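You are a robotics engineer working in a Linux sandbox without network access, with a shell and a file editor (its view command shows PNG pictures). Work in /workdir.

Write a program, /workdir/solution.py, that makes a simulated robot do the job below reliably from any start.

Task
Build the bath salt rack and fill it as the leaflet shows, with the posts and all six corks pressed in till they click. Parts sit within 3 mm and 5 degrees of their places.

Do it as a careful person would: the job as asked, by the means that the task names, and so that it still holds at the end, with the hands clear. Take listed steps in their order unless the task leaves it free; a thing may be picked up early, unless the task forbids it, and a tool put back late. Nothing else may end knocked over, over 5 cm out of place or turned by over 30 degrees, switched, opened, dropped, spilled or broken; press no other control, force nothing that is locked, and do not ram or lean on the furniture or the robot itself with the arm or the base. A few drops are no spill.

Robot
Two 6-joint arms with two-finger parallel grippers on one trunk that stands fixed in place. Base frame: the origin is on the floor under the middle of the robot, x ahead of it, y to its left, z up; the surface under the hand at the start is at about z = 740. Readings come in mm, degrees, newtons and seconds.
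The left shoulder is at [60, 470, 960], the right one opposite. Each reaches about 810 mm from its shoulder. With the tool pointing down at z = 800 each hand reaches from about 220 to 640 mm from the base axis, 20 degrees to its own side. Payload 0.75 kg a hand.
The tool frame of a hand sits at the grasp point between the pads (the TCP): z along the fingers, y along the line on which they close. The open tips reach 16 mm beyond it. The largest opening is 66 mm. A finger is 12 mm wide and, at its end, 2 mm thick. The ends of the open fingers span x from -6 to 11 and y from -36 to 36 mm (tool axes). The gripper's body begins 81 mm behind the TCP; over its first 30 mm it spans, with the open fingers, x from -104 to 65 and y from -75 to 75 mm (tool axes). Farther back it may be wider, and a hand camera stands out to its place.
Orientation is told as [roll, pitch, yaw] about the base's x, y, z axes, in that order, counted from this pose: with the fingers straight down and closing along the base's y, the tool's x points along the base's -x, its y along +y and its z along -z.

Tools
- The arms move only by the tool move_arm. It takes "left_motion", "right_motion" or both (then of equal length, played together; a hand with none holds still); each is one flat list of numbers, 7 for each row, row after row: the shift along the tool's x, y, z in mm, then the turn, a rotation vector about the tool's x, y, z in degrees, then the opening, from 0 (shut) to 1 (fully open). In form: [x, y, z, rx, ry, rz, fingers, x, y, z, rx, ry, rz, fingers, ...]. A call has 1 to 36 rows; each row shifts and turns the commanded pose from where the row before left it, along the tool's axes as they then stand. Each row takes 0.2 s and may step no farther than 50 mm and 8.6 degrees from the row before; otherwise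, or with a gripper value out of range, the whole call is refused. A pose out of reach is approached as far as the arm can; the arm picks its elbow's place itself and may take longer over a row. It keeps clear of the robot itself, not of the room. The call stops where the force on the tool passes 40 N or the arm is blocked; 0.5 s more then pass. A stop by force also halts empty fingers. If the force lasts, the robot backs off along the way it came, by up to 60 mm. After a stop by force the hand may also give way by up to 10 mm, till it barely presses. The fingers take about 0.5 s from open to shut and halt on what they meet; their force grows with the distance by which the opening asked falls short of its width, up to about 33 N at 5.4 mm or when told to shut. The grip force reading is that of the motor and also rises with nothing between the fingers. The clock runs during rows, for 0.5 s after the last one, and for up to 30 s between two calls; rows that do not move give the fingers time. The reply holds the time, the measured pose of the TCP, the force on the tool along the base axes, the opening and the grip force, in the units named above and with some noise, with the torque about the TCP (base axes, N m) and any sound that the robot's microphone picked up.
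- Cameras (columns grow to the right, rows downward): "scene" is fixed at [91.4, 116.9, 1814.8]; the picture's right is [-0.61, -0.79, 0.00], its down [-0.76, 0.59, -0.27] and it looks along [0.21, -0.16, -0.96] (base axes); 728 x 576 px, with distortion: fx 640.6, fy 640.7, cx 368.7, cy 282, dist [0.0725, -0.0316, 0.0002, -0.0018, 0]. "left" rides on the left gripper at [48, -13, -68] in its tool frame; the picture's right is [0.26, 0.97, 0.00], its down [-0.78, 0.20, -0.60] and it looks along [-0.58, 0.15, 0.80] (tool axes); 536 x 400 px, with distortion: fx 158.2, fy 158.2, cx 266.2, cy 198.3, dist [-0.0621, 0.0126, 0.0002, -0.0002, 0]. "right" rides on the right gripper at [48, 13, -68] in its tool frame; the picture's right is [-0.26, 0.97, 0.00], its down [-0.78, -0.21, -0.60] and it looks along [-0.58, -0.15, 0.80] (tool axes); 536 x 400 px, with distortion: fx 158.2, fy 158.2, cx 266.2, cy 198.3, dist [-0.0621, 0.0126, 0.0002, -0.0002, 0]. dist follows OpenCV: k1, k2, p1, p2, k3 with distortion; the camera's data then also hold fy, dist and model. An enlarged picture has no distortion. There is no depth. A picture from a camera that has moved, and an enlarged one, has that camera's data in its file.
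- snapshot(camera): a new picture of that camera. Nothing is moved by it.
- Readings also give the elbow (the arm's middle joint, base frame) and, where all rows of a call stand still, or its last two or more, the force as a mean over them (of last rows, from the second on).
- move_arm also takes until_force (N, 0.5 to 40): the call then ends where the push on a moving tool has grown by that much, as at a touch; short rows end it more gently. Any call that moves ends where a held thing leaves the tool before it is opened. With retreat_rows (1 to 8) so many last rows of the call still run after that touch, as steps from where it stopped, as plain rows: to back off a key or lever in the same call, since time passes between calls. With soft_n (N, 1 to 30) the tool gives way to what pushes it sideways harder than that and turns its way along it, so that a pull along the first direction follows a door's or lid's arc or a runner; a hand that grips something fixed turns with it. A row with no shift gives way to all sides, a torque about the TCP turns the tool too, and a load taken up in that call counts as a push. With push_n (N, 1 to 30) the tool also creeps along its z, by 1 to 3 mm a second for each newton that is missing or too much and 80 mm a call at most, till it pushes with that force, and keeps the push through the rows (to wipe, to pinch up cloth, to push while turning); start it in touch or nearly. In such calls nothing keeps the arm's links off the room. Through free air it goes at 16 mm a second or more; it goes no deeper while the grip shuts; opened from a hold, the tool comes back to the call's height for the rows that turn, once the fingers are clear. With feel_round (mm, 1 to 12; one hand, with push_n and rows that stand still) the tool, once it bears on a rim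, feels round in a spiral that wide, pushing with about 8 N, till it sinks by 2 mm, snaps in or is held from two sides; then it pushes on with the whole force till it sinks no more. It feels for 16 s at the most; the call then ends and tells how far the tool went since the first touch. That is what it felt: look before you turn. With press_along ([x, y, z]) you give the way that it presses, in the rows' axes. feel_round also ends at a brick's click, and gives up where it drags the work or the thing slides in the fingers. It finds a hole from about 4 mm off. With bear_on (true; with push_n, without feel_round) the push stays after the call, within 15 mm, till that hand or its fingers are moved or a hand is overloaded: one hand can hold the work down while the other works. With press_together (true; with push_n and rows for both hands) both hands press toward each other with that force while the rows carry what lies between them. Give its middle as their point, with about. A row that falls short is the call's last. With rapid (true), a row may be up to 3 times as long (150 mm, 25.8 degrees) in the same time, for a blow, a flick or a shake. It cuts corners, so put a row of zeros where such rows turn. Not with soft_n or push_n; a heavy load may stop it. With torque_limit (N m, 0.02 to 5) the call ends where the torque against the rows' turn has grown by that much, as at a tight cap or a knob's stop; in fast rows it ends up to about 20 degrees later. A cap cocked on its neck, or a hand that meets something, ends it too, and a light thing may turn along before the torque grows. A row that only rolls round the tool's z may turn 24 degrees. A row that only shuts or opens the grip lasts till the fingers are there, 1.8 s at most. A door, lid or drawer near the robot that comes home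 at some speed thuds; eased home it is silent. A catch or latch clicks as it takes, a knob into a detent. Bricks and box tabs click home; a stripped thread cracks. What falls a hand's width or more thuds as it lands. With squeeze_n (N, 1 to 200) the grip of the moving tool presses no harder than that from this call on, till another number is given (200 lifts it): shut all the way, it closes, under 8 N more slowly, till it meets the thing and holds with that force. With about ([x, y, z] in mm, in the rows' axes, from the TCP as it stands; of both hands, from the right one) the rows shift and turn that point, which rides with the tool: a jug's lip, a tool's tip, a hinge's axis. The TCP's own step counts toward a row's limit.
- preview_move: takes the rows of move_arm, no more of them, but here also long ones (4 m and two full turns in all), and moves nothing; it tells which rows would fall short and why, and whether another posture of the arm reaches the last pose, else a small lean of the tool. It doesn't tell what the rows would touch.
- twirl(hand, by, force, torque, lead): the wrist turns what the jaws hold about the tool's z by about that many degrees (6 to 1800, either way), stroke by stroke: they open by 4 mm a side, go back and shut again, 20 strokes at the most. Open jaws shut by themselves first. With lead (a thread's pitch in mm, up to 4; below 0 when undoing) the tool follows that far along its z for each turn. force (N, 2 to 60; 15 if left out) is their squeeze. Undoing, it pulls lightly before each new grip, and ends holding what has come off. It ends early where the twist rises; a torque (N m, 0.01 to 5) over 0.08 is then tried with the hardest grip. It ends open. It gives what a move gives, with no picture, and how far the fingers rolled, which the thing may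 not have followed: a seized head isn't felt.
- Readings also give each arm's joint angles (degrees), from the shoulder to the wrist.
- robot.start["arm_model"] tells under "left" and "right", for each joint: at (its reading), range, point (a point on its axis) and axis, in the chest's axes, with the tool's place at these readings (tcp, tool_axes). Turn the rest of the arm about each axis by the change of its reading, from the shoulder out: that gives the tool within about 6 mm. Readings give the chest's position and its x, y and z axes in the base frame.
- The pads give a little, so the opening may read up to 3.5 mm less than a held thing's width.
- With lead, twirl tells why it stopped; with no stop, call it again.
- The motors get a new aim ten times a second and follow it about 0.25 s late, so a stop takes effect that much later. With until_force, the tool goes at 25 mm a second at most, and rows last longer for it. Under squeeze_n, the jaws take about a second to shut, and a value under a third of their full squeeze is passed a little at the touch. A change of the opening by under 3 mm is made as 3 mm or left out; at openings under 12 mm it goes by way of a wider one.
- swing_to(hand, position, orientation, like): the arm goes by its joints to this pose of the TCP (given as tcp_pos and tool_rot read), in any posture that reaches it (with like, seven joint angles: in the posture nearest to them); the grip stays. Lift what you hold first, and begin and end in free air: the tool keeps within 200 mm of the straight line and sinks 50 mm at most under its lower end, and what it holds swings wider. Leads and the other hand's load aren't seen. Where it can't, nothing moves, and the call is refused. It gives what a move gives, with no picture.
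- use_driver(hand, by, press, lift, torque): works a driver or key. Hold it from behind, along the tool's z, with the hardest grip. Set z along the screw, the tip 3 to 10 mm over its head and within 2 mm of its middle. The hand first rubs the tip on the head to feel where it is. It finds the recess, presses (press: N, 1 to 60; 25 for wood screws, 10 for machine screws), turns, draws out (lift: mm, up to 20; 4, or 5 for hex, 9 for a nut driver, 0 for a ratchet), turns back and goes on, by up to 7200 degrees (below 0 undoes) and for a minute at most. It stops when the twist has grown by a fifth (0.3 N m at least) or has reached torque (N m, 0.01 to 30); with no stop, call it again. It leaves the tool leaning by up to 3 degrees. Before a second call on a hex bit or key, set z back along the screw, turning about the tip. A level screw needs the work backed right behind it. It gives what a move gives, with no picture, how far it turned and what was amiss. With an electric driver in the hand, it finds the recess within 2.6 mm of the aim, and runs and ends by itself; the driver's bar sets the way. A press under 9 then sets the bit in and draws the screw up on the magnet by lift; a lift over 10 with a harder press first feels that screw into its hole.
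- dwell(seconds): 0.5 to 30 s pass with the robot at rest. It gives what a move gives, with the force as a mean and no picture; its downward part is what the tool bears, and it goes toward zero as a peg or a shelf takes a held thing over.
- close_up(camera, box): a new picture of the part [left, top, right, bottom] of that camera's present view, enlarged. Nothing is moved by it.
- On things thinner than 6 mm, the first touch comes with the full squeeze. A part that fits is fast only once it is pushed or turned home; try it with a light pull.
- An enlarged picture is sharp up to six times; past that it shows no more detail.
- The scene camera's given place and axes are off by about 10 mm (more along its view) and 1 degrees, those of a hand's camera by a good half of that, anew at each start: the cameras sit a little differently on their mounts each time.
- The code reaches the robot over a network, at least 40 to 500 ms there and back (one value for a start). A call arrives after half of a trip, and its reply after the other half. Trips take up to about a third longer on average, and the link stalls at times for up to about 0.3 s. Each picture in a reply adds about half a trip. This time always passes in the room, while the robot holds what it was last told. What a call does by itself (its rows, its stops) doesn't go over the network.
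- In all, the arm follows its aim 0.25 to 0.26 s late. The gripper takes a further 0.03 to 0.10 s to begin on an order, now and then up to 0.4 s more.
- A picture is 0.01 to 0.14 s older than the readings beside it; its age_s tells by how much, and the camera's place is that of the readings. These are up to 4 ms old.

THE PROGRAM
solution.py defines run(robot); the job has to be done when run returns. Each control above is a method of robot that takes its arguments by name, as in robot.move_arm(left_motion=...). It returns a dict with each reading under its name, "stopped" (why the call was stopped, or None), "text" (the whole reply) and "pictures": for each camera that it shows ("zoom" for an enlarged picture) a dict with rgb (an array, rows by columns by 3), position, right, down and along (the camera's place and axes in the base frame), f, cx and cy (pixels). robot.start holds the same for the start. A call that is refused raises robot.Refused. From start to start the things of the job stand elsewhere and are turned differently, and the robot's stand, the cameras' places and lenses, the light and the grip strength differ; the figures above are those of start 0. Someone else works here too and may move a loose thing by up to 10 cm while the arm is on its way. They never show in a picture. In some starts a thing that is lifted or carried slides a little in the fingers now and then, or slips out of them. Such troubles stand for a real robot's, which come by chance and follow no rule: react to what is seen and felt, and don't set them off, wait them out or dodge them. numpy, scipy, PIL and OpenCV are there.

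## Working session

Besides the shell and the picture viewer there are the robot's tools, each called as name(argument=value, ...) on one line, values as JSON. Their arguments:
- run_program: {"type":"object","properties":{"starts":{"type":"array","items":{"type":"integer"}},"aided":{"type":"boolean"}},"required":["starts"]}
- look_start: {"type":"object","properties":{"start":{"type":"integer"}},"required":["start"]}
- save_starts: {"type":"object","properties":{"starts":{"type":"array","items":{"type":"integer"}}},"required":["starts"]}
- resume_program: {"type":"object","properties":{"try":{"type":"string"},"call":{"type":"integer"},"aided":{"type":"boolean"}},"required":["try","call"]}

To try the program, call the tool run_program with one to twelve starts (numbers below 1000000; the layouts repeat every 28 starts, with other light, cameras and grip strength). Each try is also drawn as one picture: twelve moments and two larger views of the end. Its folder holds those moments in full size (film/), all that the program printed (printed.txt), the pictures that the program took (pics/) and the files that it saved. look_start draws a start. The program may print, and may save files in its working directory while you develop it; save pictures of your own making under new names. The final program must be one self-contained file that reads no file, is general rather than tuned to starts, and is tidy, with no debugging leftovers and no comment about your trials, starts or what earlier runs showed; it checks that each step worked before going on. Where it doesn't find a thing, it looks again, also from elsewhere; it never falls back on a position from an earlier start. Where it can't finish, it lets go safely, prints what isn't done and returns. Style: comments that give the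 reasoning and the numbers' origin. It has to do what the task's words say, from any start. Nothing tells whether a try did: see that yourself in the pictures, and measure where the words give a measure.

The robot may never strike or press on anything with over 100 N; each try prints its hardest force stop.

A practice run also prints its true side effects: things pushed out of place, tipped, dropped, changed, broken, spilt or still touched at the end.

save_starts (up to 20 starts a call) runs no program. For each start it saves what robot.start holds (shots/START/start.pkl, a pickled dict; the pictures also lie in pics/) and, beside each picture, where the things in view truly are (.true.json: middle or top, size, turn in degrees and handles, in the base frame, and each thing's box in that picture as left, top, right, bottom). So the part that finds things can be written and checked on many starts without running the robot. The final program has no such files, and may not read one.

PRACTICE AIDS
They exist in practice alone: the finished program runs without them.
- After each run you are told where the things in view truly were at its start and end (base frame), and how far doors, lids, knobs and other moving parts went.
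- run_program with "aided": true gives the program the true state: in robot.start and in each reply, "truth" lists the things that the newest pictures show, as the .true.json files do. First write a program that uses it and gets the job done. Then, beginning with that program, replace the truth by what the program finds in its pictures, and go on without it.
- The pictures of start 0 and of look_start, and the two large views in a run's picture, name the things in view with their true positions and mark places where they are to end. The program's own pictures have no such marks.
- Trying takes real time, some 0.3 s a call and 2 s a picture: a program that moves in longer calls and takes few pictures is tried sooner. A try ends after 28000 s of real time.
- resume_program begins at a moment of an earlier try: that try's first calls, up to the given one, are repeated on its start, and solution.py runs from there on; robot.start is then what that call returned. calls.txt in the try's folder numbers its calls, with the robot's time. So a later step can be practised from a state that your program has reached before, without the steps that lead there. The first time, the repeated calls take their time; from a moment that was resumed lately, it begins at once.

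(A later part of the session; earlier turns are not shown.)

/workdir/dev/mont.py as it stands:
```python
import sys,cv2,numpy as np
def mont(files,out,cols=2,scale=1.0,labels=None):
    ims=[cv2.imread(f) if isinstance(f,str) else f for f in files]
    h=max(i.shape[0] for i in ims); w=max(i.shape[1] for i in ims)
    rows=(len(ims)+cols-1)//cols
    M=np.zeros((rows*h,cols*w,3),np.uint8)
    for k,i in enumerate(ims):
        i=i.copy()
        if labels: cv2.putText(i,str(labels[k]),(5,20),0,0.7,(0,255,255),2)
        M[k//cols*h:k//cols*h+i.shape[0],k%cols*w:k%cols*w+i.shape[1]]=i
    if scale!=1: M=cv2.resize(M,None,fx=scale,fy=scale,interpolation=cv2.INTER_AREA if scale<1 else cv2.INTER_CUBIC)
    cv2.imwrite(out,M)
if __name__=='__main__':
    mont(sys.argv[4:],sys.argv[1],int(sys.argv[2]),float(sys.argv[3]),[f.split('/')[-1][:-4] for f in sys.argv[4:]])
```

```bash
cd /workdir && for s in 58 59 61 64 65 66 69 70 71 82; do echo "== $s"; grep -E "TROUBLE|DROPPED|FOOT|EXAMINED" runs/025_start$s/log.txt | cut -c1-200; done
```

```text
== 58
[34] FOOT [ 367.7 -123.5] -1.77 [ 280.7 -109.5] 748.42 704.57 [ -0.7 217.2  89.6 166.   43.3  92.8] [  6.6 222.2  93.  176.4  68.8 133.3] 1
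[58] FOOT [ 367.4 -123.7] -1.78 [ 280.2 -109.6] 748.48 704.56 [344.6 217.1  89.5 165.9  43.1  92.6] [355.9 222.1  92.9 176.3  68.7 133.2] 0
[74] FOOT [ 280.3 -109.3] -1.12 [ 280.3 -109.3] 704.13 704.13 [356.1 222.6  93.4 176.6  69.2 133.7] [356.1 222.6  93.4 176.6  69.2 133.7] 0
[176] TROUBLE the left hand rests on something
[187] TROUBLE the left hand rests on something
[353] TROUBLE the left hand rests on something
[382] TROUBLE the cork is not where it was
[390] TROUBLE the cork is not where it was
[398] TROUBLE the cork is not where it was
[406] TROUBLE the cork is not where it was
[416] EXAMINED 1.41 [ 401.2 -361.1  759.6] 88.59 -0.37
[589] EXAMINED 1.8 [ 300.1 -606.5  752.9] 89.67 -167.28
== 59
[32] FOOT [372.7  -9.4] 179.97 [372.7  -9.4] 659.47 659.47 [ 43.6 108.2 195.  171.3  60.4  98.4] [ 43.6 108.2 195.  171.3  60.4  98.4] 0
[169] TROUBLE the left hand rests on something
[267] EXAMINED 1.97 [ 242.3 -327.4  752.4] 89.38 178.74
[349] EXAMINED 1.48 [ 390.4 -253.8  759.8] 6.54 18.34
[428] EXAMINED 1.8 [ 306.8 -497.7  753.2] 90.02 171.25
[452] EXAMINED 1.83 [ 374.9 -504.8  753.1] 90.19 173.3
[471] TROUBLE the right hand rests on something
== 61
[32] FOOT [ 508.7 -113.5] 5.45 [ 375.1 -103.7] 813.65 734.71 [ -2.1 113.7 190.6 106.7  52.8  46.9] [ -1.8 115.3 193.2 125.4  58.   70.8] 1
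[52] FOOT [ 508.8 -113.6] 5.5 [ 374.9 -104. ] 813.79 734.87 [351.1 113.7 190.6 106.7  52.8  46.9] [358.1 115.3 193.2 125.4  58.1  70.8] 0
[64] FOOT [ 375.1 -104.6] 0.35 [ 375.1 -104.6] 735.68 735.68 [357.4 114.5 192.4 124.6  57.5  69.8] [357.4 114.5 192.4 124.6  57.5  69.8] 0
[259] TROUBLE the left hand rests on something
[301] TROUBLE the left hand rests on something
[465] TROUBLE the cork is not where it was
[529] TROUBLE the cork does not find its hole
[552] TROUBLE the cork does not find its hole
== 64
[34] FOOT [551.8 -39.3] 2.44 [431.1 -34.1] 777.77 700.55 [ 11.3 104.2 258.1  69.5 221.5 153.2] [ 12.2 105.3 259.5  87.1 243.3 223.5] 1
[55] FOOT [551.7 -39.4] 2.44 [430.8 -34.3] 777.77 700.58 [372.4 104.2 258.1  69.5 221.4 153. ] [376.3 105.3 259.4  87.  243.3 223.4] 0
[69] FOOT [432.5 -36.1] -0.51 [432.5 -36.1] 702.52 702.52 [374.4 103.8 257.9  85.1 241.2 221.8] [374.4 103.8 257.9  85.1 241.2 221.8] 0
[266] TROUBLE the left hand rests on something
[313] EXAMINED 1.41 [ 557.9 -404.8  759.7] 88.24 0.19
[381] TROUBLE the cork does not find its hole
[403] EXAMINED 1.99 [ 639.8 -328.4  751.5] 0.95 52.23
[406] TROUBLE the cork board is not where it was
[412] TROUBLE the cork is not where it was
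[420] EXAMINED 1.36 [ 558.  -404.7  760.1] 88.25 0.1
[424] TROUBLE the cork is not where it was
[443] EXAMINED 1.34 [ 558.1 -404.6  760.1] 88.29 -0.03
[537] EXAMINED 1.82 [ 459.  -553.4  753. ] 90.28 168.1
[590] TROUBLE there is no cork to be had
[605] TROUBLE there is no cork to be had
[620] TROUBLE there is no cork to be had
[635] TROUBLE there is no cork to be had
[643] TROUBLE the cork is not where it was
[666] TROUBLE the cork is not where it was
== 65
[35] FOOT [468.6  83.1] 6.99 [379.4  76.9] 779.01 739.32 [ -2.2 157.1  96.8  50.1 158.3  98. ] [ -2.2 157.1  96.8  50.1 158.8  99.5] 1
[57] FOOT [467.9  82.5] 6.93 [378.5  76.4] 778.25 738.57 [336.6 157.1  96.8  50.2 158.4  98.2] [336.6 157.1  96.8  50.2 158.9  99.5] 0
[74] FOOT [376.8  76.8] 0.07 [376.8  76.8] 738.08 738.08 [337.5 158.   97.7  51.1 160.  100.8] [337.5 158.   97.7  51.1 160.  100.8] 0
[74] TROUBLE there is no way to take the left post
[74] TROUBLE there is no way to take the left post
[74] TROUBLE there is no way to take the left post
[74] TROUBLE there is no way to take the left post
[74] TROUBLE there is no way to take the left post
[74] TROUBLE there is no way to take the left post
== 66
[34] FOOT [489.5 -62.4] -0.17 [371.7 -62.5] 755.99 696.51 [  3.4 150.5 154.3 122.6  -4.7 154.7] [  3.8 150.6 155.4 198.   -4.6 171.1] 2
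[53] FOOT [489.6 -62.3] -0.08 [371.4 -62.4] 756.04 696.29 [350.1 150.4 154.2 122.3  -4.6 154.5] [350.5 150.5 155.3 197.9  -4.6 171. ] 1
[57] EXAMINED 1.7 [ 354.4 -191.2  751.9] 89.54 96.06
[57] FOOT [489.6 -62.3] -0.08 [371.1 -62.1] 756.05 695.9 [349.9 150.3 154.  122.  154.4  -6.4] [350.4 150.4 155.2 197.9 170.9  -6.4] 1
[81] FOOT [489.6 -62.4] -0.07 [371.1 -62.2] 756.15 695.99 [349.7 150.1 153.7 121.6 154.  349. ] [350.2 150.2 155.  197.8 170.7 354.2] 0
[86] TROUBLE the right hand rests on something
[86] FOOT [489.6 -62.4] -0.1 [371.  -62.2] 756.11 695.98 [349.7 150.1 153.7 121.6 153.9 349. ] [350.2 150.2 155.  197.8 170.7 354.2] 0
[94] TROUBLE the right hand rests on something
[96] FOOT [489.5 -62.4] -0.1 [371.  -62.2] 756.08 696.0 [349.7 150.1 153.7 121.6 154.  349. ] [350.2 150.2 155.  197.8 170.7 354.3] 0
[110] FOOT [372.9 -64.1] 0.44 [372.9 -64.1] 698.4 698.4 [348.3 148.4 152.9 195.4 168.3 352.1] [348.3 148.4 152.9 195.4 168.3 352.1] 0
[286] TROUBLE the left hand rests on something
[297] TROUBLE the left hand rests on something
[333] TROUBLE the left hand rests on something
[352] TROUBLE the left hand rests on something
[403] EXAMINED 1.95 [ 582.7 -316.5  751.8] 2.0 57.92
[468] EXAMINED 1.7 [ 425.9 -358.7  761.4] 6.69 19.74
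[499] EXAMINED 1.46 [ 486.7 -359.6  759.7] 7.17 28.87
== 69
[32] FOOT [383.5 -50.6] 18.57 [282.8 -46.4] 700.84 645.67 [ 56.  157.8 179.6 119.2 243.4  -0.3] [ 57.9 160.2 192.4 133.9 244.9  39.4] 1
[36] EXAMINED 1.92 [ 371.5 -178.5  751.1] 178.34 135.49
[36] FOOT [383.6 -50.4] 18.63 [282.6 -46.4] 700.82 645.63 [ 56.  157.8 179.6 119.2 243.4  -1.1] [ 57.9 160.2 192.4 133.9 244.9  39.6] 1
[57] FOOT [383.3 -50.6] 18.62 [281.6 -46.8] 700.8 645.7 [ 56.1 157.9 179.7 119.4 243.5 361.3] [ 58.  160.3 192.5 134.  245.  367. ] 0
[73] FOOT [282.2 -47.5] -0.69 [282.2 -47.5] 646.52 646.52 [ 57.3 159.6 191.7 133.2 244.3 366.3] [ 57.3 159.6 191.7 133.2 244.3 366.3] 0
[88] TROUBLE the right hand rests on something
[279] TROUBLE the left hand rests on something
[336] EXAMINED 1.83 [ 246.5 -437.3  752.7] 90.86 -120.5
[340] EXAMINED 1.82 [ 300.8 -553.3  752. ] 179.06 -173.32
[423] TROUBLE the cork does not find its hole
[493] EXAMINED 1.67 [ 374.4 -554.   752.6] 90.24 163.41
[549] EXAMINED 1.77 [ 429.  -567.4  753.2] 87.65 78.86
== 70
[34] FOOT [402.2 -52.6] -134.89 [331.1 -43.5] 712.96 661.58 [185.3 118.9  59.6 119.6 180.   -1.9] [190.3 127.5  77.9 133.8 192.4   6.7] 1
[38] EXAMINED 1.85 [ 359.3 -193.7  752.1] 89.26 90.41
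[38] FOOT [402.4 -52.5] -134.87 [331.2 -43.5] 713.02 661.68 [185.4 119.   59.8 119.7 180.1  -1.5] [190.4 127.6  78.  133.9 192.5   7.1] 1
[60] FOOT [402.1 -52.7] -134.92 [331.2 -43.7] 713.01 661.83 [185.4 119.   59.8 119.8 180.1 357.6] [190.4 127.6  78.  133.9 192.5 366.2] 0
[76] FOOT [331.  -44.5] 179.66 [331.  -44.5] 662.35 662.35 [189.9 126.9  77.7 133.4 191.9 365.5] [189.9 126.9  77.7 133.4 191.9 365.5] 0
[196] TROUBLE the left hand rests on something
[197] TROUBLE the orange tube is held so that it does not reach its place
[341] EXAMINED 1.79 [ 356.3 -558.2  753.4] 90.5 163.96
[478] TROUBLE the cork does not find its hole
[534] EXAMINED 1.66 [ 425.5 -556.8  752.9] 90.3 167.12
== 71
[32] FOOT [443.3  98.8] 154.94 [381.6  78.1] 804.72 742.27 [209.6  10.5  68.6 157.7 163.6  37.5] [209.6  10.5  68.6 157.7 163.6  37.5] 1
[54] FOOT [443.5  98.6] 154.97 [381.5  77.9] 804.69 741.99 [209.7 337.3  68.6 157.8 163.6  37.6] [209.7 337.3  68.6 157.8 163.6  37.6] 0
[60] TROUBLE the foot is not where it was
[67] FOOT [493.3 118.8] 155.6 [381.2  78.1] 848.93 741.92 [209.6 337.2  68.5 157.7 163.6  37.5] [209.6 337.2  68.5 157.7 163.6  37.5] 0
[80] FOOT [382.   78.1] 179.64 [382.   78.1] 742.06 742.06 [209.6 337.4  68.5 157.8 163.4  37.6] [209.6 337.4  68.5 157.8 163.4  37.6] 0
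[80] TROUBLE there is no way to take the right post
[80] TROUBLE there is no way to take the right post
[80] TROUBLE there is no way to take the right post
[80] TROUBLE there is no way to take the right post
[80] TROUBLE there is no way to take the right post
[80] TROUBLE there is no way to take the right post
== 82
[32] FOOT [360.4  44.6] -143.01 [287.3  21.4] 651.72 652.44 [ 46.  216.   -2.3 162.3  97.1  92.8] [ 46.  216.   -2.3 162.3  97.1 100.5] 1
[56] FOOT [360.   44.5] -142.99 [286.8  21.4] 651.46 652.28 [ 45.9 215.9 336.8 162.2  96.9  92.6] [ 45.9 215.9 336.8 162.2  96.9 100.4] 0
[73] FOOT [285.2  21. ] 179.95 [285.2  21. ] 651.24 651.24 [ 45.5 215.5 336.4 162.2  96.6 101. ] [ 45.5 215.5 336.4 162.2  96.6 101. ] 0
[165] TROUBLE the left arm stopped: stopped in row 3 (left hand): the force on the tool passed its limit at 40 N (the readings are from after the stop); the commanded pose is now the measured one
[168] TROUBLE the left arm stopped: stopped in row 6 (left hand): the force on the tool passed its limit at 49 N (the readings are from after the stop); the commanded pose is now the measured one
[171] TROUBLE the left arm stopped: stopped in row 6 (left hand): the force on the tool passed its limit at 52 N (the readings are from after the stop); the commanded pose is now the measured one
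[174] TROUBLE the left arm stopped: stopped in row 6 (left hand): the force on the tool passed its limit at 52 N (the readings are from after the stop); the commanded pose is now the measured one
[181] TROUBLE the red tube is not where it was
[195] TROUBLE the red tube is not where it was
```

```bash
cd /workdir && ./L 025_start82 140 200 230
```

```text
[142]   locate right foot 0.97 241 [-2.3 -1.5  0.  -0.   0.  -0.7] [2.  1.6 0.5 0.2 0.2 0.6]
[142]   refine post 0.9 101 [ 0.  -0.   0.1 -0.1  0.  -0. ] [0.3 0.1 0.6 0.1 0.3 0. ]
[142] PROUD post 0.15 True [-0.  -0.1 57.3]
[142] DONE left post
[142] CHECKPOINT rail
[142] plan rail right 0.0 20.0 20.0 89.72 [ 21.3  30.9 107.   30.4  39.1 -87.5]
[142]  travel right [ 442.3 -259.4  821.7] 0.0 (40, 40) 23 [ 21.3  24.9 106.3  26.7  45.  -82.6] None
[144]   locate right cork board 0.87 420 [-0.   0.8  0.2  0.3 -0.1 -0.1] [1.3 1.4 1.1 0.3 0.3 0.3]
[144]   refine rail 0.94 314 [ 0.   0.1 -0.1  0.1 -0.1  0.1] [0.1 0.1 0.2 0.1 0.4 0.1]
[145]     settle [-0.7 -1.  -1.3] [-0.3  0.4  0.2] [ 0.   0.3 -0.3 -0.4 -0.1  0.2]
[146]     settle [ 0.7 -0.2  0. ] [-0.1 -0.2  0.1] [ 0.   0.3 -0.3 -0.5 -0.1  0.2]
[147]   locate right cork board 0.87 386 [-0.4 -0.3  0.4 -0.  -0.1 -0.1] [0.6 0.6 0.6 0.2 0.2 0.1]
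[147]   refine rail 0.91 297 [-0. -0. -0. -0.  0. -0.] [0.  0.1 0.1 0.1 0.3 0. ]
[147]   off by [ 1.   0.3 -0.5]
[148]   width 41.4
[149]  travel right [348.7  17.7 875.3] 0.0 (80, 0) 15 [ 56.2  36.7  73.   13.2  54.1 -34.5] 1.09
[152]     rival 1.0 0.86 354.17
[152]     rival 1.0 1.0 352.6
[152]   locate right foot 1.0 352 [-0.2  1.7 -0.4  0.2 -0.1 -0. ] [1.3 1.2 1.  0.2 0.2 0.3]
[152]   refine rail 0.84 539 [-0.7  0.1  0.1  0.   0.3  0.1] [0.  0.1 0.1 0.1 0.3 0. ]
[152]   at [65.4 -2.3 43.1] [-0.5  0.4 57.3] grip [0.1 1.4 8.8]
[154]     settle [-0.1  0.6 -0.8] [ 0.1  0.1 -0. ] [-0.1  0.3 -0.3  0.3 -0.1 -0.2]
[155]   enter 0 -2.13 -0.4 -5.95 2.0
[156]   sunk [-0.1 -1.6  0.3] [ 0.1  0.1 -0.4]
[160]     rival 0.88 0.79 114.93
[160]     rival 0.88 0.65 162.32
[160]   locate right foot 0.88 128 [ 0.2  0.1  0.1  0.   0.  -0. ] [1.7 1.7 0.7 0.2 0.2 0.6]
[160]   refine rail 0.87 575 [-0.6  0.6 -0.4 -0.1  0.2 -0. ] [0.1 0.1 0.1 0.1 0.5 0. ]
[160] PROUD rail -0.22 False [-0.2 -0.1 57.3]
[160] DONE rail
[160] CHECKPOINT red tube
[160] plan red tube left 0.0 20.0 20.0 43.56 [-28.9  17.2 118.4  30.9  43.7 -94.1]
[160]  travel right [ 260. -500. 1040.] 0.0 (0, 0) 20 [ -7.3 -30.9 122.5   0.   88.8  -2.6] None
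[161]  travel left [419.6 348.4 905.4] 0.0 (0, 0) 12 [-28.9   9.9 114.8  26.7  53.4 -87.7] None
[163]   locate left tube board 0.78 675 [ 0.3  7.3  2.4  0.1 -0.6  0.2] [1.6 1.7 1.3 0.3 0.3 0.3]
[163]   refine red tube 0.95 100 [-0.3  0.2  0.1  0.4  0.1 -0. ] [0.3 0.4 0.3 0.4 0.3 1. ]
[164]     settle [-15.8   3.5 -27.4] [0.4 3.8 2.2] [-0.3  0.4  0.2 -0.1  0.2 -0.5]
[165]       ROBOT: stopped in row 3 (left hand): the force on the tool passed its limit at 40 N (the readings are from after the stop); the commanded pose is now the measured one
[165] TROUBLE the left arm stopped: stopped in row 3 (left hand): the force on the tool passed its limit at 40 N (the readings are from after the stop); the commanded pose is now the measured one
[165] CHECKPOINT trouble
[165] plan red tube left 0.0 20.0 19.55 -75.98 [ -8.8  15.3 120.4 -25.2  40.7  86.8]
[165]  travel left [419.2 352.4 905.6] 0.0 (0, 40) 22 [ -8.9   8.  116.7 -20.6  50.7  80.1] None
[167]   locate left tube board 0.73 610 [ -5.2 -21.9   0.6  -0.1   0.4  -0.7] [7.1 7.5 1.2 0.3 0.4 3. ]
[167]   refine red tube 0.86 92 [-0.6 -0.   0.1 -0.1  0.2  0. ] [0.2 0.5 0.3 0.4 0.2 1. ]
[168]       ROBOT: stopped in row 6 (left hand): the force on the tool passed its limit at 49 N (the readings are from after the stop); the commanded pose is now the measured one
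[168] TROUBLE the left arm stopped: stopped in row 6 (left hand): the force on the tool passed its limit at 49 N (the readings are from after the stop); the commanded pose is now the measured one
[168] CHECKPOINT trouble
[168] plan red tube left 0.0 20.0 19.93 29.18 [-30.3  15.2 120.8  30.6  39.  -80.7]
[168]  travel left [414.6 331.3 905.6] 0.0 (0, 40) 20 [-30.4   7.8 117.1  25.5  49.  -73.8] None
[170]   locate left tube board 0.83 746 [ 6.3 21.6  0.8  0.  -0.7  0.6] [7.1 7.5 1.1 0.3 0.3 3. ]
[170]   refine red tube 0.97 101 [-0.1  0.3  0.1  0.2 -0.  -0. ] [0.3 0.4 0.3 0.3 0.3 1. ]
[171]       ROBOT: stopped in row 6 (left hand): the force on the tool passed its limit at 52 N (the readings are from after the stop); the commanded pose is now the measured one
[171] TROUBLE the left arm stopped: stopped in row 6 (left hand): the force on the tool passed its limit at 52 N (the readings are from after the stop); the commanded pose is now the measured one
[171] CHECKPOINT trouble
[171] plan red tube left 0.11 20.0 19.63 -107.39 [ -8.4  20.7 111.3 -21.3  54.7 111.5]
[171]  travel left [421.3 353.2 905.7] 0.0 (40, 0) 23 [ -8.5  14.1 107.7 -18.9  64.1 106.9] None
[173]   locate left tube board 0.65 670 [-13.  -19.8   0.7  -0.1   0.2  -0.5] [7.1 7.5 1.2 0.3 0.3 3. ]
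[173]   refine red tube 0.8 97 [-0.5 -1.9  0.1  0.1 -0.2 -0. ] [0.2 0.5 0.3 0.4 0.2 1. ]
[174]       ROBOT: stopped in row 6 (left hand): the force on the tool passed its limit at 52 N (the readings are from after the stop); the commanded pose is now the measured one
[174] TROUBLE the left arm stopped: stopped in row 6 (left hand): the force on the tool passed its limit at 52 N (the readings are from after the stop); the commanded pose is now the measured one
[174] CHECKPOINT trouble
[174] plan red tube left 0.0 20.0 19.47 -92.21 [-12.1  17.1 117.3 -24.2  47.   96.8]
[174]  travel left [408.5 332.1 905.8] 0.0 (0, 0) 3 [-12.2  10.  113.7 -20.6  56.7  91.1] None
[176]   locate left tube board 0.79 703 [ 2.8 -2.  -0.3 -0.  -0.1 -0. ] [0.8 0.8 0.7 0.2 0.2 0.2]
[176]   refine red tube 0.84 100 [ 0.4  1.9  0.  -0.4 -0.   0. ] [0.2 0.4 0.3 0.4 0.2 1. ]
[177]     settle [-0.3 -0.3  1.6] [-0.1 -0.   0.1] [ 0.1 -0.2  0.1 -0.6  0.2  0.2]
[178]     settle [ 0.3 -0.6 -0.7] [-0.1  0.1  0.2] [ 0.  -0.1  0.1 -0.6  0.1  0.1]
[179]   locate left tube board 0.76 422 [ 0.8 -1.  -0.1 -0.   0.  -0. ] [0.7 0.7 0.6 0.2 0.2 0.1]
[179]   refine red tube 0.76 101 [ 0.   0.   0.  -0.1 -0.  -0. ] [0.1 0.4 0.2 0.3 0.2 1. ]
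[179]   off by [-0.2  0.5  0.7]
[180]   width 18.6
[181] TROUBLE the red tube is not where it was
[181] CHECKPOINT trouble
[183]  travel left [ 319.9  297.8 1115.1] 0.0 (0, 0) 16 [-40.  -14.8 100.   12.3  85.3 -41.4] None
[185] spot tube board 0.83 [376. 348.] 0.0
[185]   locate left tube board 0.69 594 [ 0.7  3.7 -0.  -0.2  0.1 -1.7] [7.7 7.8 1.2 0.3 0.3 2.9]
[185]  travel left [ 344.1  367.7 1023.5] 0.0 (0, 0) 6 [-22.8 -14.8 116.8   6.6  70.7 -25.5] None
[187]   locate left tube board 0.85 1166 [-1.1 -1.2 -1.6  0.2 -0.3 -0.1] [1.4 1.3 0.9 0.2 0.2 0.2]
[187] plan red tube left 0.19 20.0 20.06 73.36 [ -29.1   22.   109.8   26.6   56.9 -118.5]
[187]  travel left [421.6 347.7 905.9] 0.0 (0, 0) 11 [ -29.1   15.4  106.4   24.4   66.1 -114.1] None
[189]   locate left tube board 0.82 766 [-7.1  9.7  1.1  0.1 -0.3 -0. ] [2.8 2.9 1.1 0.3 0.3 1. ]
[189]   refine red tube 0.87 100 [ 0.3  0.3  0.1  0.2  0.1 -0. ] [0.2 0.5 0.3 0.4 0.2 1. ]
[190]     settle [-1.4 -0.7 -1.3] [ 0.1  0.1 -0.1] [ 0.1 -0.1  0.1 -0.6  0.1  0.1]
[191]     settle [-1.2 -1.4 -1.9] [-0.1  0.2 -0.5] [ 0.  -0.1  0.1 -0.7 -0.   0.2]
[192]     settle [-0.3 -0.3  1. ] [ 0.   0.  -0.2] [-0.  -0.2  0.2 -0.7  0.   0.3]
[193]   locate left tube board 0.74 292 [ 0.2 -0.4 -0.6 -0.1 -0.1  0.1] [0.7 0.7 0.6 0.2 0.2 0.1]
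[193]   refine red tube 0.7 103 [ 0.2  0.3 -0.2 -0.  -0.1 -0. ] [0.1 0.4 0.2 0.3 0.1 1. ]
[193]   off by [-0.1 -1.3 -0.3]
[194]   width 19.3
[195] TROUBLE the red tube is not where it was
[195] CHECKPOINT trouble
[195]  travel left [ 260.  500. 1040.] 0.0 (40, 0) 17 [  7.1 -29.8 125.1   2.7  86.    5.5] None
```

```bash
cd /workdir && ./L 025_start58 166 192 230
```

```text
[166]   width 22.0
[167]  travel left [279.5 -93.6 944.5] 0.0 (80, 40) 26 [-64.5  44.   46.4 -11.7  77.   50.3] 8.09
[170]     rival 0.88 0.88 407.61
[170]     rival 0.88 0.87 424.63
[170]   locate left foot 0.88 418 [-0.3 -0.5 -0.  -0.1  0.3 -0.1] [1.9 2.1 1.3 0.3 0.3 0.4]
[170]   refine yellow tube 0.71 182 [-0.1 -0.2  0.6  0.7 -0.4  0. ] [0.1 0.3 0.2 0.2 0.1 0.5]
[170]   at [ 1.3 -0.5 97.8] [-1.2  0.4 57.3] grip [ 1.8  0.7 90.4]
[171]     settle [ 0.8 -1.4  0.6] [-0.5 -0.1  0.1] [-0.1  0.2  0.3 -0.2  0.1  0.2]
[172]   locate left foot 0.91 200 [ 0.1  0.   0.  -0.1  0.1 -0. ] [0.5 0.7 0.6 0.3 0.1 0.1]
[172]   refine yellow tube 0.81 95 [-0.2 -0.   0.1  0.1 -0.1  0. ] [0.1 0.3 0.2 0.2 0.1 0.5]
[172]   at [-1.3  0.6 81.3] [ 0.  -0.3 57.3] grip [ 2.   0.7 90.3]
[173]     settle [ 0.6 -3.   4.6] [-0.6 -0.1  0.1] [-0.1  0.2  0.  -0.3  0.2  0.1]
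[174]     settle [-1.3  2.5 -7.8] [0.6 0.4 0.2] [-0.1  0.4  0.4 -0.3 -0.   0.1]
[176] TROUBLE the left hand rests on something
[176] CHECKPOINT trouble
[177]  travel left [282.  -93.2 943.8] 0.0 (0, 40) 12 [-72.   43.   48.3  12.7  74.7 -31. ] 4.34
[180]     rival 0.88 0.77 1132.54
[180]     rival 0.88 0.69 1284.42
[180]   locate left foot 0.88 1245 [ 0.7  1.1 -0.6 -0.2  0.1 -0. ] [2.3 2.3 1.1 0.3 0.3 1. ]
[180]   refine yellow tube 0.76 182 [-0.  -0.  -0.2 -0.1  0.1  0. ] [0.3 0.2 0.3 0.1 0.2 0.5]
[180]   at [-2.7  0.5 91.4] [ 0.3 -0.5 57.3] grip [ 2.   0.8 90.5]
[181]     settle [-1.7  0.4 -0.2] [0.  0.3 0.2] [-0.   0.2  0.2 -0.4  0.1  0.2]
[182]   locate left foot 0.92 594 [ 0.1 -0.   0.2  0.  -0.   0. ] [0.4 0.4 0.4 0.1 0.1 0.1]
[182]   refine yellow tube 0.81 95 [-0.1 -0.   0.3 -0.  -0.2  0. ] [0.3 0.2 0.3 0.2 0.2 0.5]
[182]   at [ 1.5 -1.3 82.1] [-0.4  0.2 57.3] grip [ 2.1  0.8 90.2]
[183]     settle [ 0.1 -1.  -1.9] [-0.2 -0.1 -0.3] [-0.   0.2  0.5 -0.4 -0.2  0.2]
[184]     settle [ 1.  -1.5  6.2] [-0.4 -0.1  0.1] [-0.   0.1  0.  -0.4  0.1  0.3]
[185]     settle [ 1.   1.4 -4.7] [ 0.5  0.1 -0.1] [ 0.   0.3  0.  -0.4  0.1  0.4]
[187] TROUBLE the left hand rests on something
[187] CHECKPOINT trouble
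[188]  travel left [282.1 -93.  943.6] 0.0 (0, 0) 5 [-69.2  40.2  53.5   3.8  69.2  -1.8] 0.53
[191]     rival 0.93 0.86 736.96
[191]     rival 0.93 0.76 883.17
[191]   locate left foot 0.93 836 [ 0.3 -0.1 -0.3  0.   0.3 -0. ] [2.2 2.2 0.8 0.2 0.2 1. ]
[191]   refine yellow tube 0.69 182 [ 0.1  0.1 -0.2 -0.2 -0.1 -0. ] [0.2 0.3 0.2 0.2 0.1 0.5]
[191]   at [-1.5 -0.9 93. ] [ 0.1  0.1 57.3] grip [ 2.   0.7 90.4]
[192]     settle [ 0.7 -0.2 -0.5] [0.2 0.1 0.3] [ 0.   0.3  0.1 -0.4  0.1  0.2]
```

```bash
cd /workdir && ls runs/025_start82 runs/025_start82/film runs/025_start82/v | head -120; cat runs/025_start82/printed.txt | head; sed -n 158,176p runs/025_start82/calls.txt
```

```text
runs/025_start82:
calls.txt
cp
film
film.png
log.txt
pics
printed.txt
rec
solution.py
v

runs/025_start82/film:
00_0s.png
01_19s.png
02_44s.png
03_61s.png
04_91s.png
05_113s.png
06_149s.png
07_180s.png
08_230s.png
09_269s.png
10_344s.png
11_396s.png

runs/025_start82/v:
0009_01_tubeboard.jpg
0011_02_tubeboard.jpg
0014_03_corkboard.jpg
0016_04_corkboard.jpg
0018_05_foot.jpg
0020_06_foot.jpg
0023_07_foot.jpg
0026_08_foot.jpg
0028_09_corkboard.jpg
0030_10_corkboard.jpg
0032_11_corkboard.jpg
0032_12_corks.jpg
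0032_13_corks.jpg
0034_14_corkboard.jpg
0036_15_corkboard.jpg
0036_16_cork.jpg
0039_17_corkboard.jpg
0039_18_cork.jpg
0049_19_corkboard.jpg
0049_20_cork.jpg
0052_21_lost.jpg
0053_22_corkboard.jpg
0053_23_cork.jpg
0058_24_foot.jpg
0065_25_foot.jpg
0073_26_foot.jpg
0075_27_corkboard.jpg
0075_28_post.jpg
0080_29_corkboard.jpg
0080_30_post.jpg
0085_31_foot.jpg
0085_32_post.jpg
0088_33_foot.jpg
0088_34_post.jpg
0099_35_foot.jpg
0099_36_post.jpg
0101_37_corkboard.jpg
0101_38_post.jpg
0106_39_corkboard.jpg
0106_40_post.jpg
0111_41_foot.jpg
0111_42_post.jpg
0113_43_foot.jpg
0113_44_post.jpg
0126_45_foot.jpg
0126_46_post.jpg
0142_47_foot.jpg
0142_48_post.jpg
0144_49_corkboard.jpg
0144_50_rail.jpg
0147_51_corkboard.jpg
0147_52_rail.jpg
0152_53_foot.jpg
0152_54_rail.jpg
0160_55_foot.jpg
0160_56_rail.jpg
0163_57_tubeboard.jpg
0163_58_tube.jpg
0167_59_tubeboard.jpg
0167_60_tube.jpg
0170_61_tubeboard.jpg
0170_62_tube.jpg
0173_63_tubeboard.jpg
0173_64_tube.jpg
0176_65_tubeboard.jpg
0176_66_tube.jpg
0179_67_tubeboard.jpg
0179_68_tube.jpg
0185_69_tubeboard.jpg
0187_70_tubeboard.jpg
0189_71_tubeboard.jpg
0189_72_tube.jpg
0193_73_tubeboard.jpg
0193_74_tube.jpg
Stopped: the red tube is not where it was.
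Not done: red tube, cork of the red tube, orange tube, cork of the orange tube, yellow tube, cork of the yellow tube, green tube, cork of the green tube, blue tube, cork of the blue tube, purple tube, cork of the purple tube
158 314.2 s move_arm
159 314.3 s close_up
160 314.5 s snapshot
161 320.7 s move_arm
162 324.3 s move_arm
163 324.4 s close_up
164 326.9 s move_arm
165 327.9 s move_arm
166 335.0 s move_arm
167 335.1 s close_up
168 337.3 s move_arm
169 343.5 s move_arm
170 343.6 s close_up
171 345.8 s move_arm
172 353.5 s move_arm
173 353.6 s close_up
174 355.7 s move_arm
175 357.6 s move_arm
176 357.6 s close_up
```

```bash
cd /workdir && python3 dev/mont.py /tmp/m.png 3 0.9 runs/025_start82/v/0163_57* runs/025_start82/v/0167_59* runs/025_start82/v/0170_61* runs/025_start82/v/0173_63* runs/025_start82/v/0176_65* runs/025_start82/v/0179_67*
```

```text
(no output)
```

View /tmp/m.png

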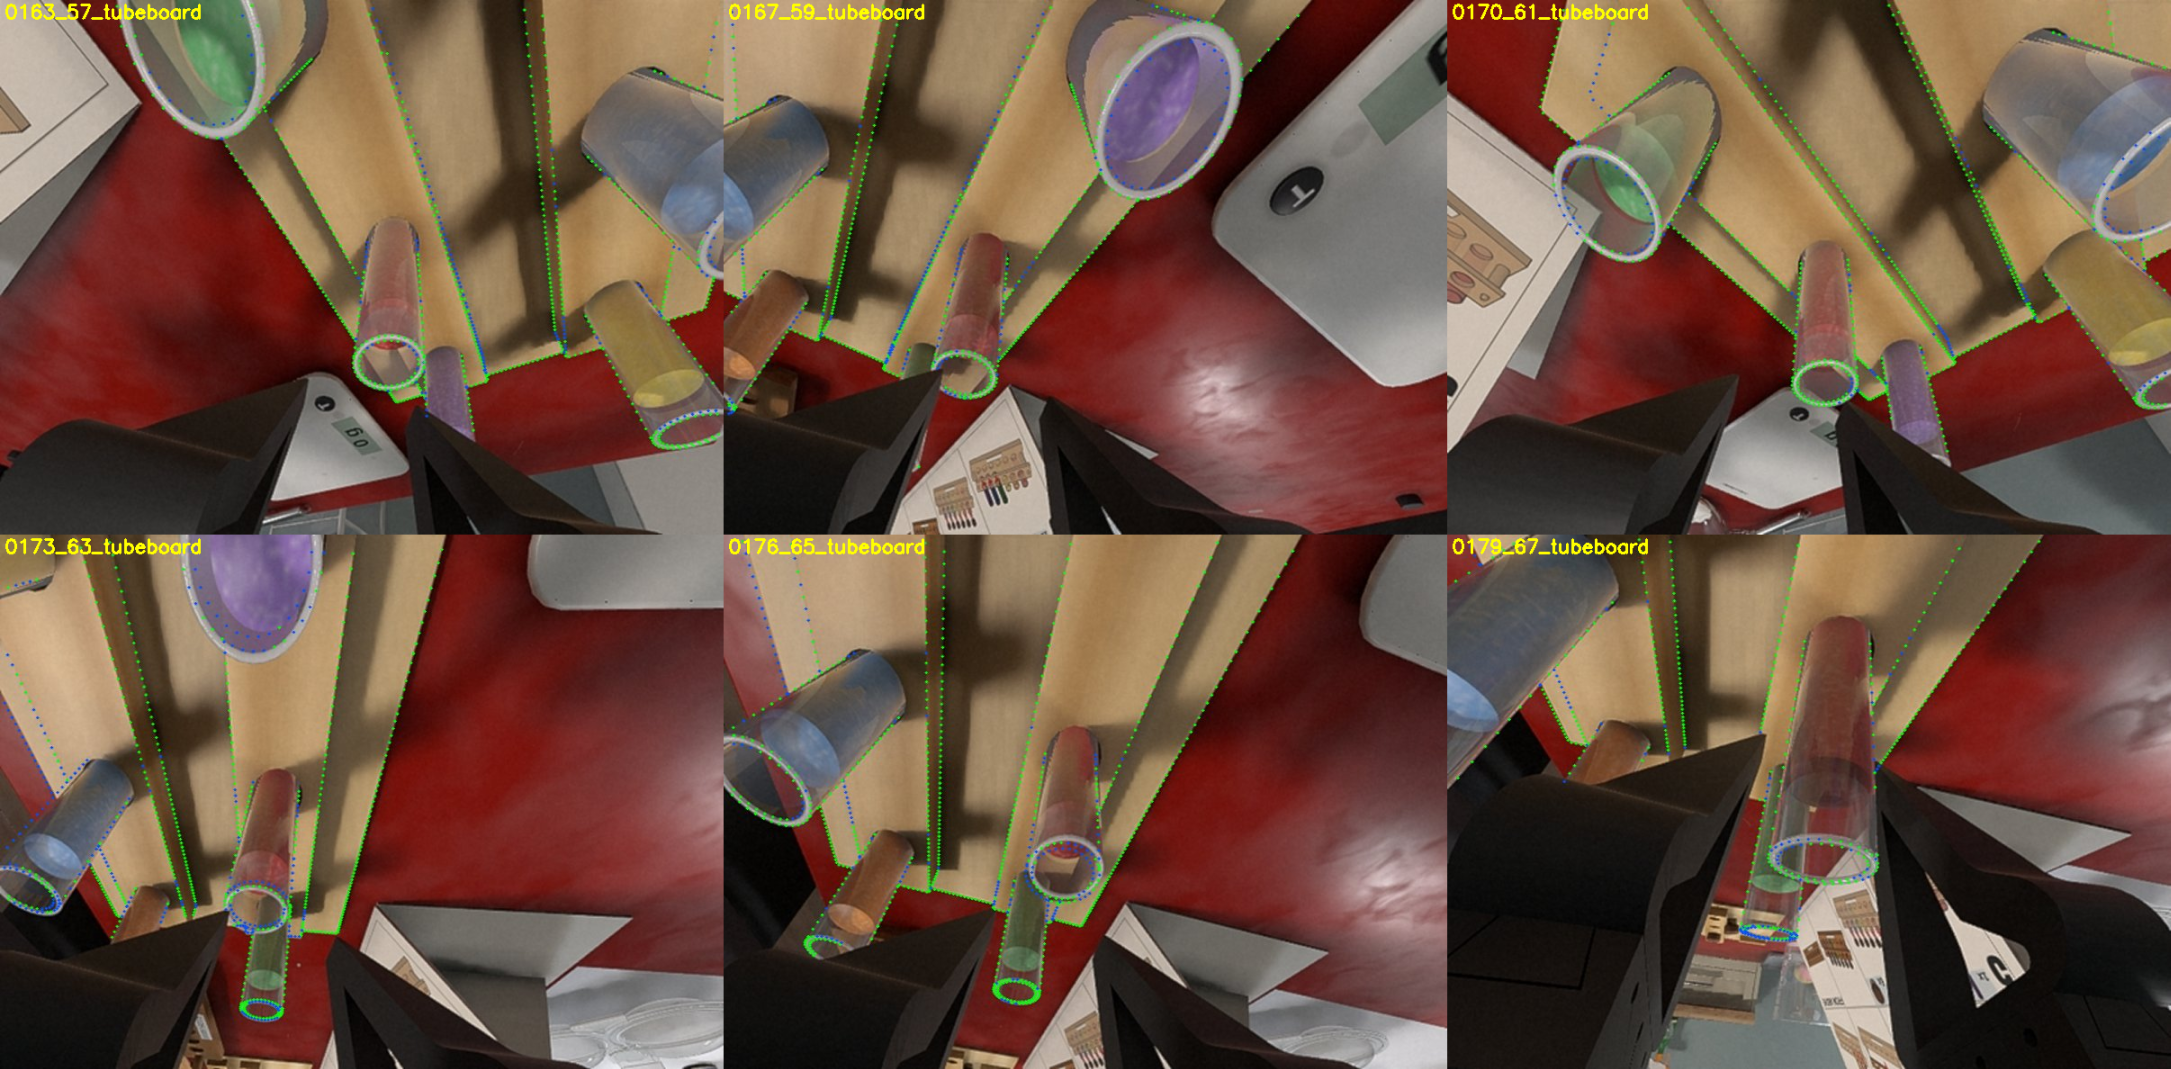

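View /workdir/runs/025_start82/film/10_344s.png

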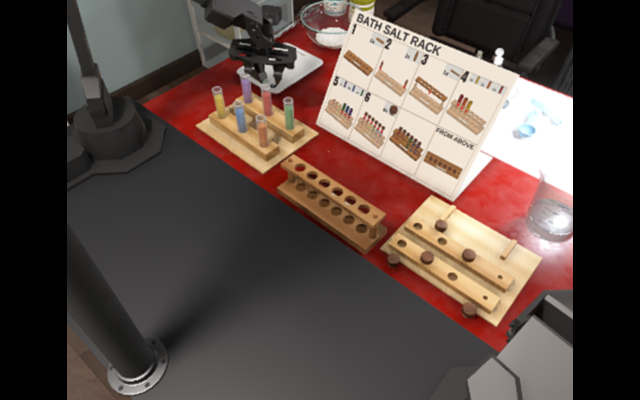

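```bash
cd /workdir && grep -H "mount" runs/025_*/log.txt | cut -c1-150; grep -h "  width" runs/025_start82/log.txt | tr '\n' ' '; echo; for s in 58 59 61 64 66 69 70; do grep -h "  width" runs/025_start$s/log.txt | awk '{printf "%s ", $3}'; echo; done; ./L 025_start82 1 28 200
```

```text
runs/025_start58/log.txt:[4] mount left 0.86 [ 1.   0.6 -3.2  0.3  0.3  0.1]
runs/025_start58/log.txt:[6] mount right 0.91 [-4.6 -2.9 11.9 -0.2  0.1 -0.2]
runs/025_start59/log.txt:[4] mount left 0.84 [-4.5 -8.4  0.5  0.5  0.4  0.2]
runs/025_start59/log.txt:[6] mount right 0.91 [-2.4  3.9  1.3 -0.2  0.2 -0.4]
runs/025_start61/log.txt:[4] mount left 0.96 [-2.   5.3 -3.3 -0.   0.1  0.2]
runs/025_start61/log.txt:[6] mount right 0.94 [-4.8 -3.6 11.1  0.3  0.1 -0.5]
runs/025_start64/log.txt:[4] mount left 0.96 [-2.1  2.9 13.4 -0.4  0.3  0.4]
runs/025_start64/log.txt:[6] mount right 0.89 [-2.7 -6.3  3.7 -0.1  0.3  0.1]
runs/025_start65/log.txt:[4] mount left 0.57 [-7.4  3.8  1.7 -0.3 -0.5  0.7]
runs/025_start65/log.txt:[7] mount left 0.94 [-13.3   2.1  15.3   0.4   0.1  -0.1]
runs/025_start65/log.txt:[9] mount right 0.89 [ 9.2 -0.9 -7.1 -0.1  0.1  0.4]
runs/025_start66/log.txt:[4] mount left 0.91 [-2.6  1.3  7.5  0.2 -0.1 -0.2]
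runs/025_start66/log.txt:[6] mount right 0.97 [ 7.8 -7.6 -9.3 -0.   0.4  0.1]
runs/025_start69/log.txt:[4] mount left 0.95 [ 5.5  4.7 -6.8  0.  -0.   0.1]
runs/025_start69/log.txt:[6] mount right 0.89 [ 3.8  1.6 -0.2 -0.1 -0.4 -0.8]
runs/025_start70/log.txt:[4] mount left 0.92 [ 4.9  1.3  4.   0.1 -0.  -0.2]
runs/025_start70/log.txt:[6] mount right 0.91 [-2.2  1.  -3.6  0.3 -0.2 -0.6]
runs/025_start71/log.txt:[4] mount left 0.94 [  3.9  -0.5 -11.2   0.1   0.2  -0.1]
runs/025_start71/log.txt:[6] mount right 0.9 [-5.3 -0.6  5.5 -0.3 -0.3  0. ]
runs/025_start82/log.txt:[4] mount left 0.8 [-4.6  5.5 -1.7 -0.  -0.1  0.8]
runs/025_start82/log.txt:[6] mount right 0.94 [ 1.1  6.5 -3.7  0.   0.2 -0.3]
[45]   width 24.2 [81]   width 14.3 [107]   width 14.5 [148]   width 41.4 [180]   width 18.6 [194]   width 19.3 
24.2 14.4 14.4 41.4 22.0 22.6 22.6 22.6 22.6 22.6 24.4 24.0 23.8 24.0 24.2 24.4 24.4 
14.8 14.8 41.4 22.7 22.7 22.7 22.7 22.3 22.0 24.1 24.1 24.5 24.5 24.1 24.1 24.1 24.1 
24.6 14.4 14.4 41.3 22.2 22.6 22.6 22.2 22.2 22.6 24.6 23.8 24.2 23.8 24.2 24.6 
24.1 14.6 14.3 41.4 22.1 22.5 22.5 22.1 22.5 22.7 23.9 24.1 24.1 24.5 24.6 24.4 
24.2 24.0 14.5 14.5 41.6 22.7 22.7 22.7 22.7 22.7 22.7 24.4 24.6 24.4 24.9 24.4 24.4 
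24.7 14.4 14.4 41.4 22.0 22.4 22.4 22.0 22.4 22.4 23.9 24.3 23.9 23.9 22.8 23.9 24.3 24.3 
24.0 14.3 14.3 41.4 22.3 22.6 22.6 22.6 22.6 22.1 22.1 24.2 23.9 23.9 23.9 25.3 24.0 24.5 
[4] mount left 0.8 [-4.6  5.5 -1.7 -0.  -0.1  0.8]
[6] mount right 0.94 [ 1.1  6.5 -3.7  0.   0.2 -0.3]
[6]  travel right [ 260. -500. 1040.] 0.0 (0, 0) 15 [ -8.5 -29.9 121.9   0.   88.   -8.5] None
[7]  travel left [ 319.9  297.8 1115.1] 0.0 (0, 0) 2 [-39.6 -16.3  98.    9.5  86.7 -39.2] None
[9] spot tube board 0.87 [380. 372.] 0.0
[9]   locate left tube board 0.74 564 [  7.  -11.8 -15.8   2.1   0.8   0.1] [16.5 16.1  5.   2.1  2.1  2.9]
[9]  travel left [ 351.5  374.9 1023.5] 0.0 (0, 0) 6 [-20.5 -14.5 116.    4.8  71.  -21.1] None
[11]   locate left tube board 0.87 1169 [-5.2 -6.1 -4.4  1.2 -0.8 -0.4] [3.3 2.1 1.2 0.4 0.3 0.3]
[11] hues [  53.4 -151.9   32.9  -89.4    1.4  121.7]
[11]  travel left [ 260.  500. 1040.] 0.0 (0, 0) 9 [  7.9 -29.5 125.1   2.5  85.9   8.3] None
[12]  travel right [ 320.2 -286.9 1111. ] 0.0 (0, 0) 15 [ 41.3 -15.   97.6  -9.9  86.1  41. ] None
[14] spot cork board 0.83 [ 372. -256.] -4.0
[14]   locate right cork board 0.78 804 [ 1.8 -4.1 -0.1  0.6  0.4 -0.7] [15.8 15.7  5.   2.1  2.1  2.9]
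[14]  travel right [ 341.4 -269.1 1013.5] 0.0 (0, 0) 4 [ 39.1  -7.  107.5  -6.   71.8  40.9] None
[16]   locate right cork board 0.91 1425 [-2.2  1.7 -0.1 -0.3 -0.   0.3] [2.3 2.3 1.2 0.4 0.4 0.2]
[16]  travel right [ 340.2  -66.9 1111. ] 0.0 (0, 0) 15 [ 60.4  24.5  46.8 -13.1 101.1  59.1] None
[18] spot foot 0.73 [364.  44.] 34.0
[18]     rival 0.95 0.86 204.99
[18]     rival 0.95 0.73 255.72
[18]   locate right foot 0.95 233 [-2.4  3.7  0.7  0.1 -0.   0.1] [9.2 7.6 1.5 0.3 0.3 2.9]
[18]  travel right [ 281.9   41.5 1002.8] 0.0 (0, 0) 5 [ 73.2  39.   44.  -19.1  91.2  74.3] None
[20]   locate right foot 0.96 477 [-4.  -2.8 -0.4  0.4  0.   0.3] [3.4 3.  1.6 0.4 0.3 0.3]
[20]  travel right [ 260. -500. 1040.] 0.0 (0, 0) 23 [ -8.6 -29.8 121.8  -0.2  88.6  -4.8] None
[21]  travel left [ 336.3   80.4 1016.8] 0.0 (0, 0) 19 [-56.7  18.2  78.    7.1  76.5 -27.1] None
[23]     rival 0.99 0.75 390.75
[23]     rival 0.99 0.73 428.99
[23]   locate left foot 0.99 428 [ 9.7 -7.3 -1.3  0.  -0.1  2.5] [11.6 10.7  1.8  0.3  0.3  1.4]
[23]  travel left [ 260.  500. 1040.] 0.0 (0, 0) 18 [  6.9 -28.6 124.4   2.7  86.    5.6] None
[24]  travel right [ 314.1   10.1 1008.7] 0.0 (0, 0) 21 [65.8 30.4 56.9 -9.  81.1 40.9] None
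[26]   locate right foot 0.94 445 [ 0.5  0.1  0.1  0.1 -0.1  0. ] [1.3 1.2 1.  0.3 0.3 0.2]
[26]  travel right [ 245.3  -65.8 1004.9] 0.0 (0, 0) 6 [68.  16.3 78.7 -4.9 83.5 73. ] None
[28]   locate right cork board 0.78 530 [-1.7 -1.1  0.1 -0.1  0.2 -0. ] [2.3 1.8 1.  0.3 0.3 0.3]
[28]  travel right [ 269.4 -246.2 1009. ] 0.0 (0, 0) 10 [ 56.  -14.6 116.7 -13.3  70.5  64.5] None
```

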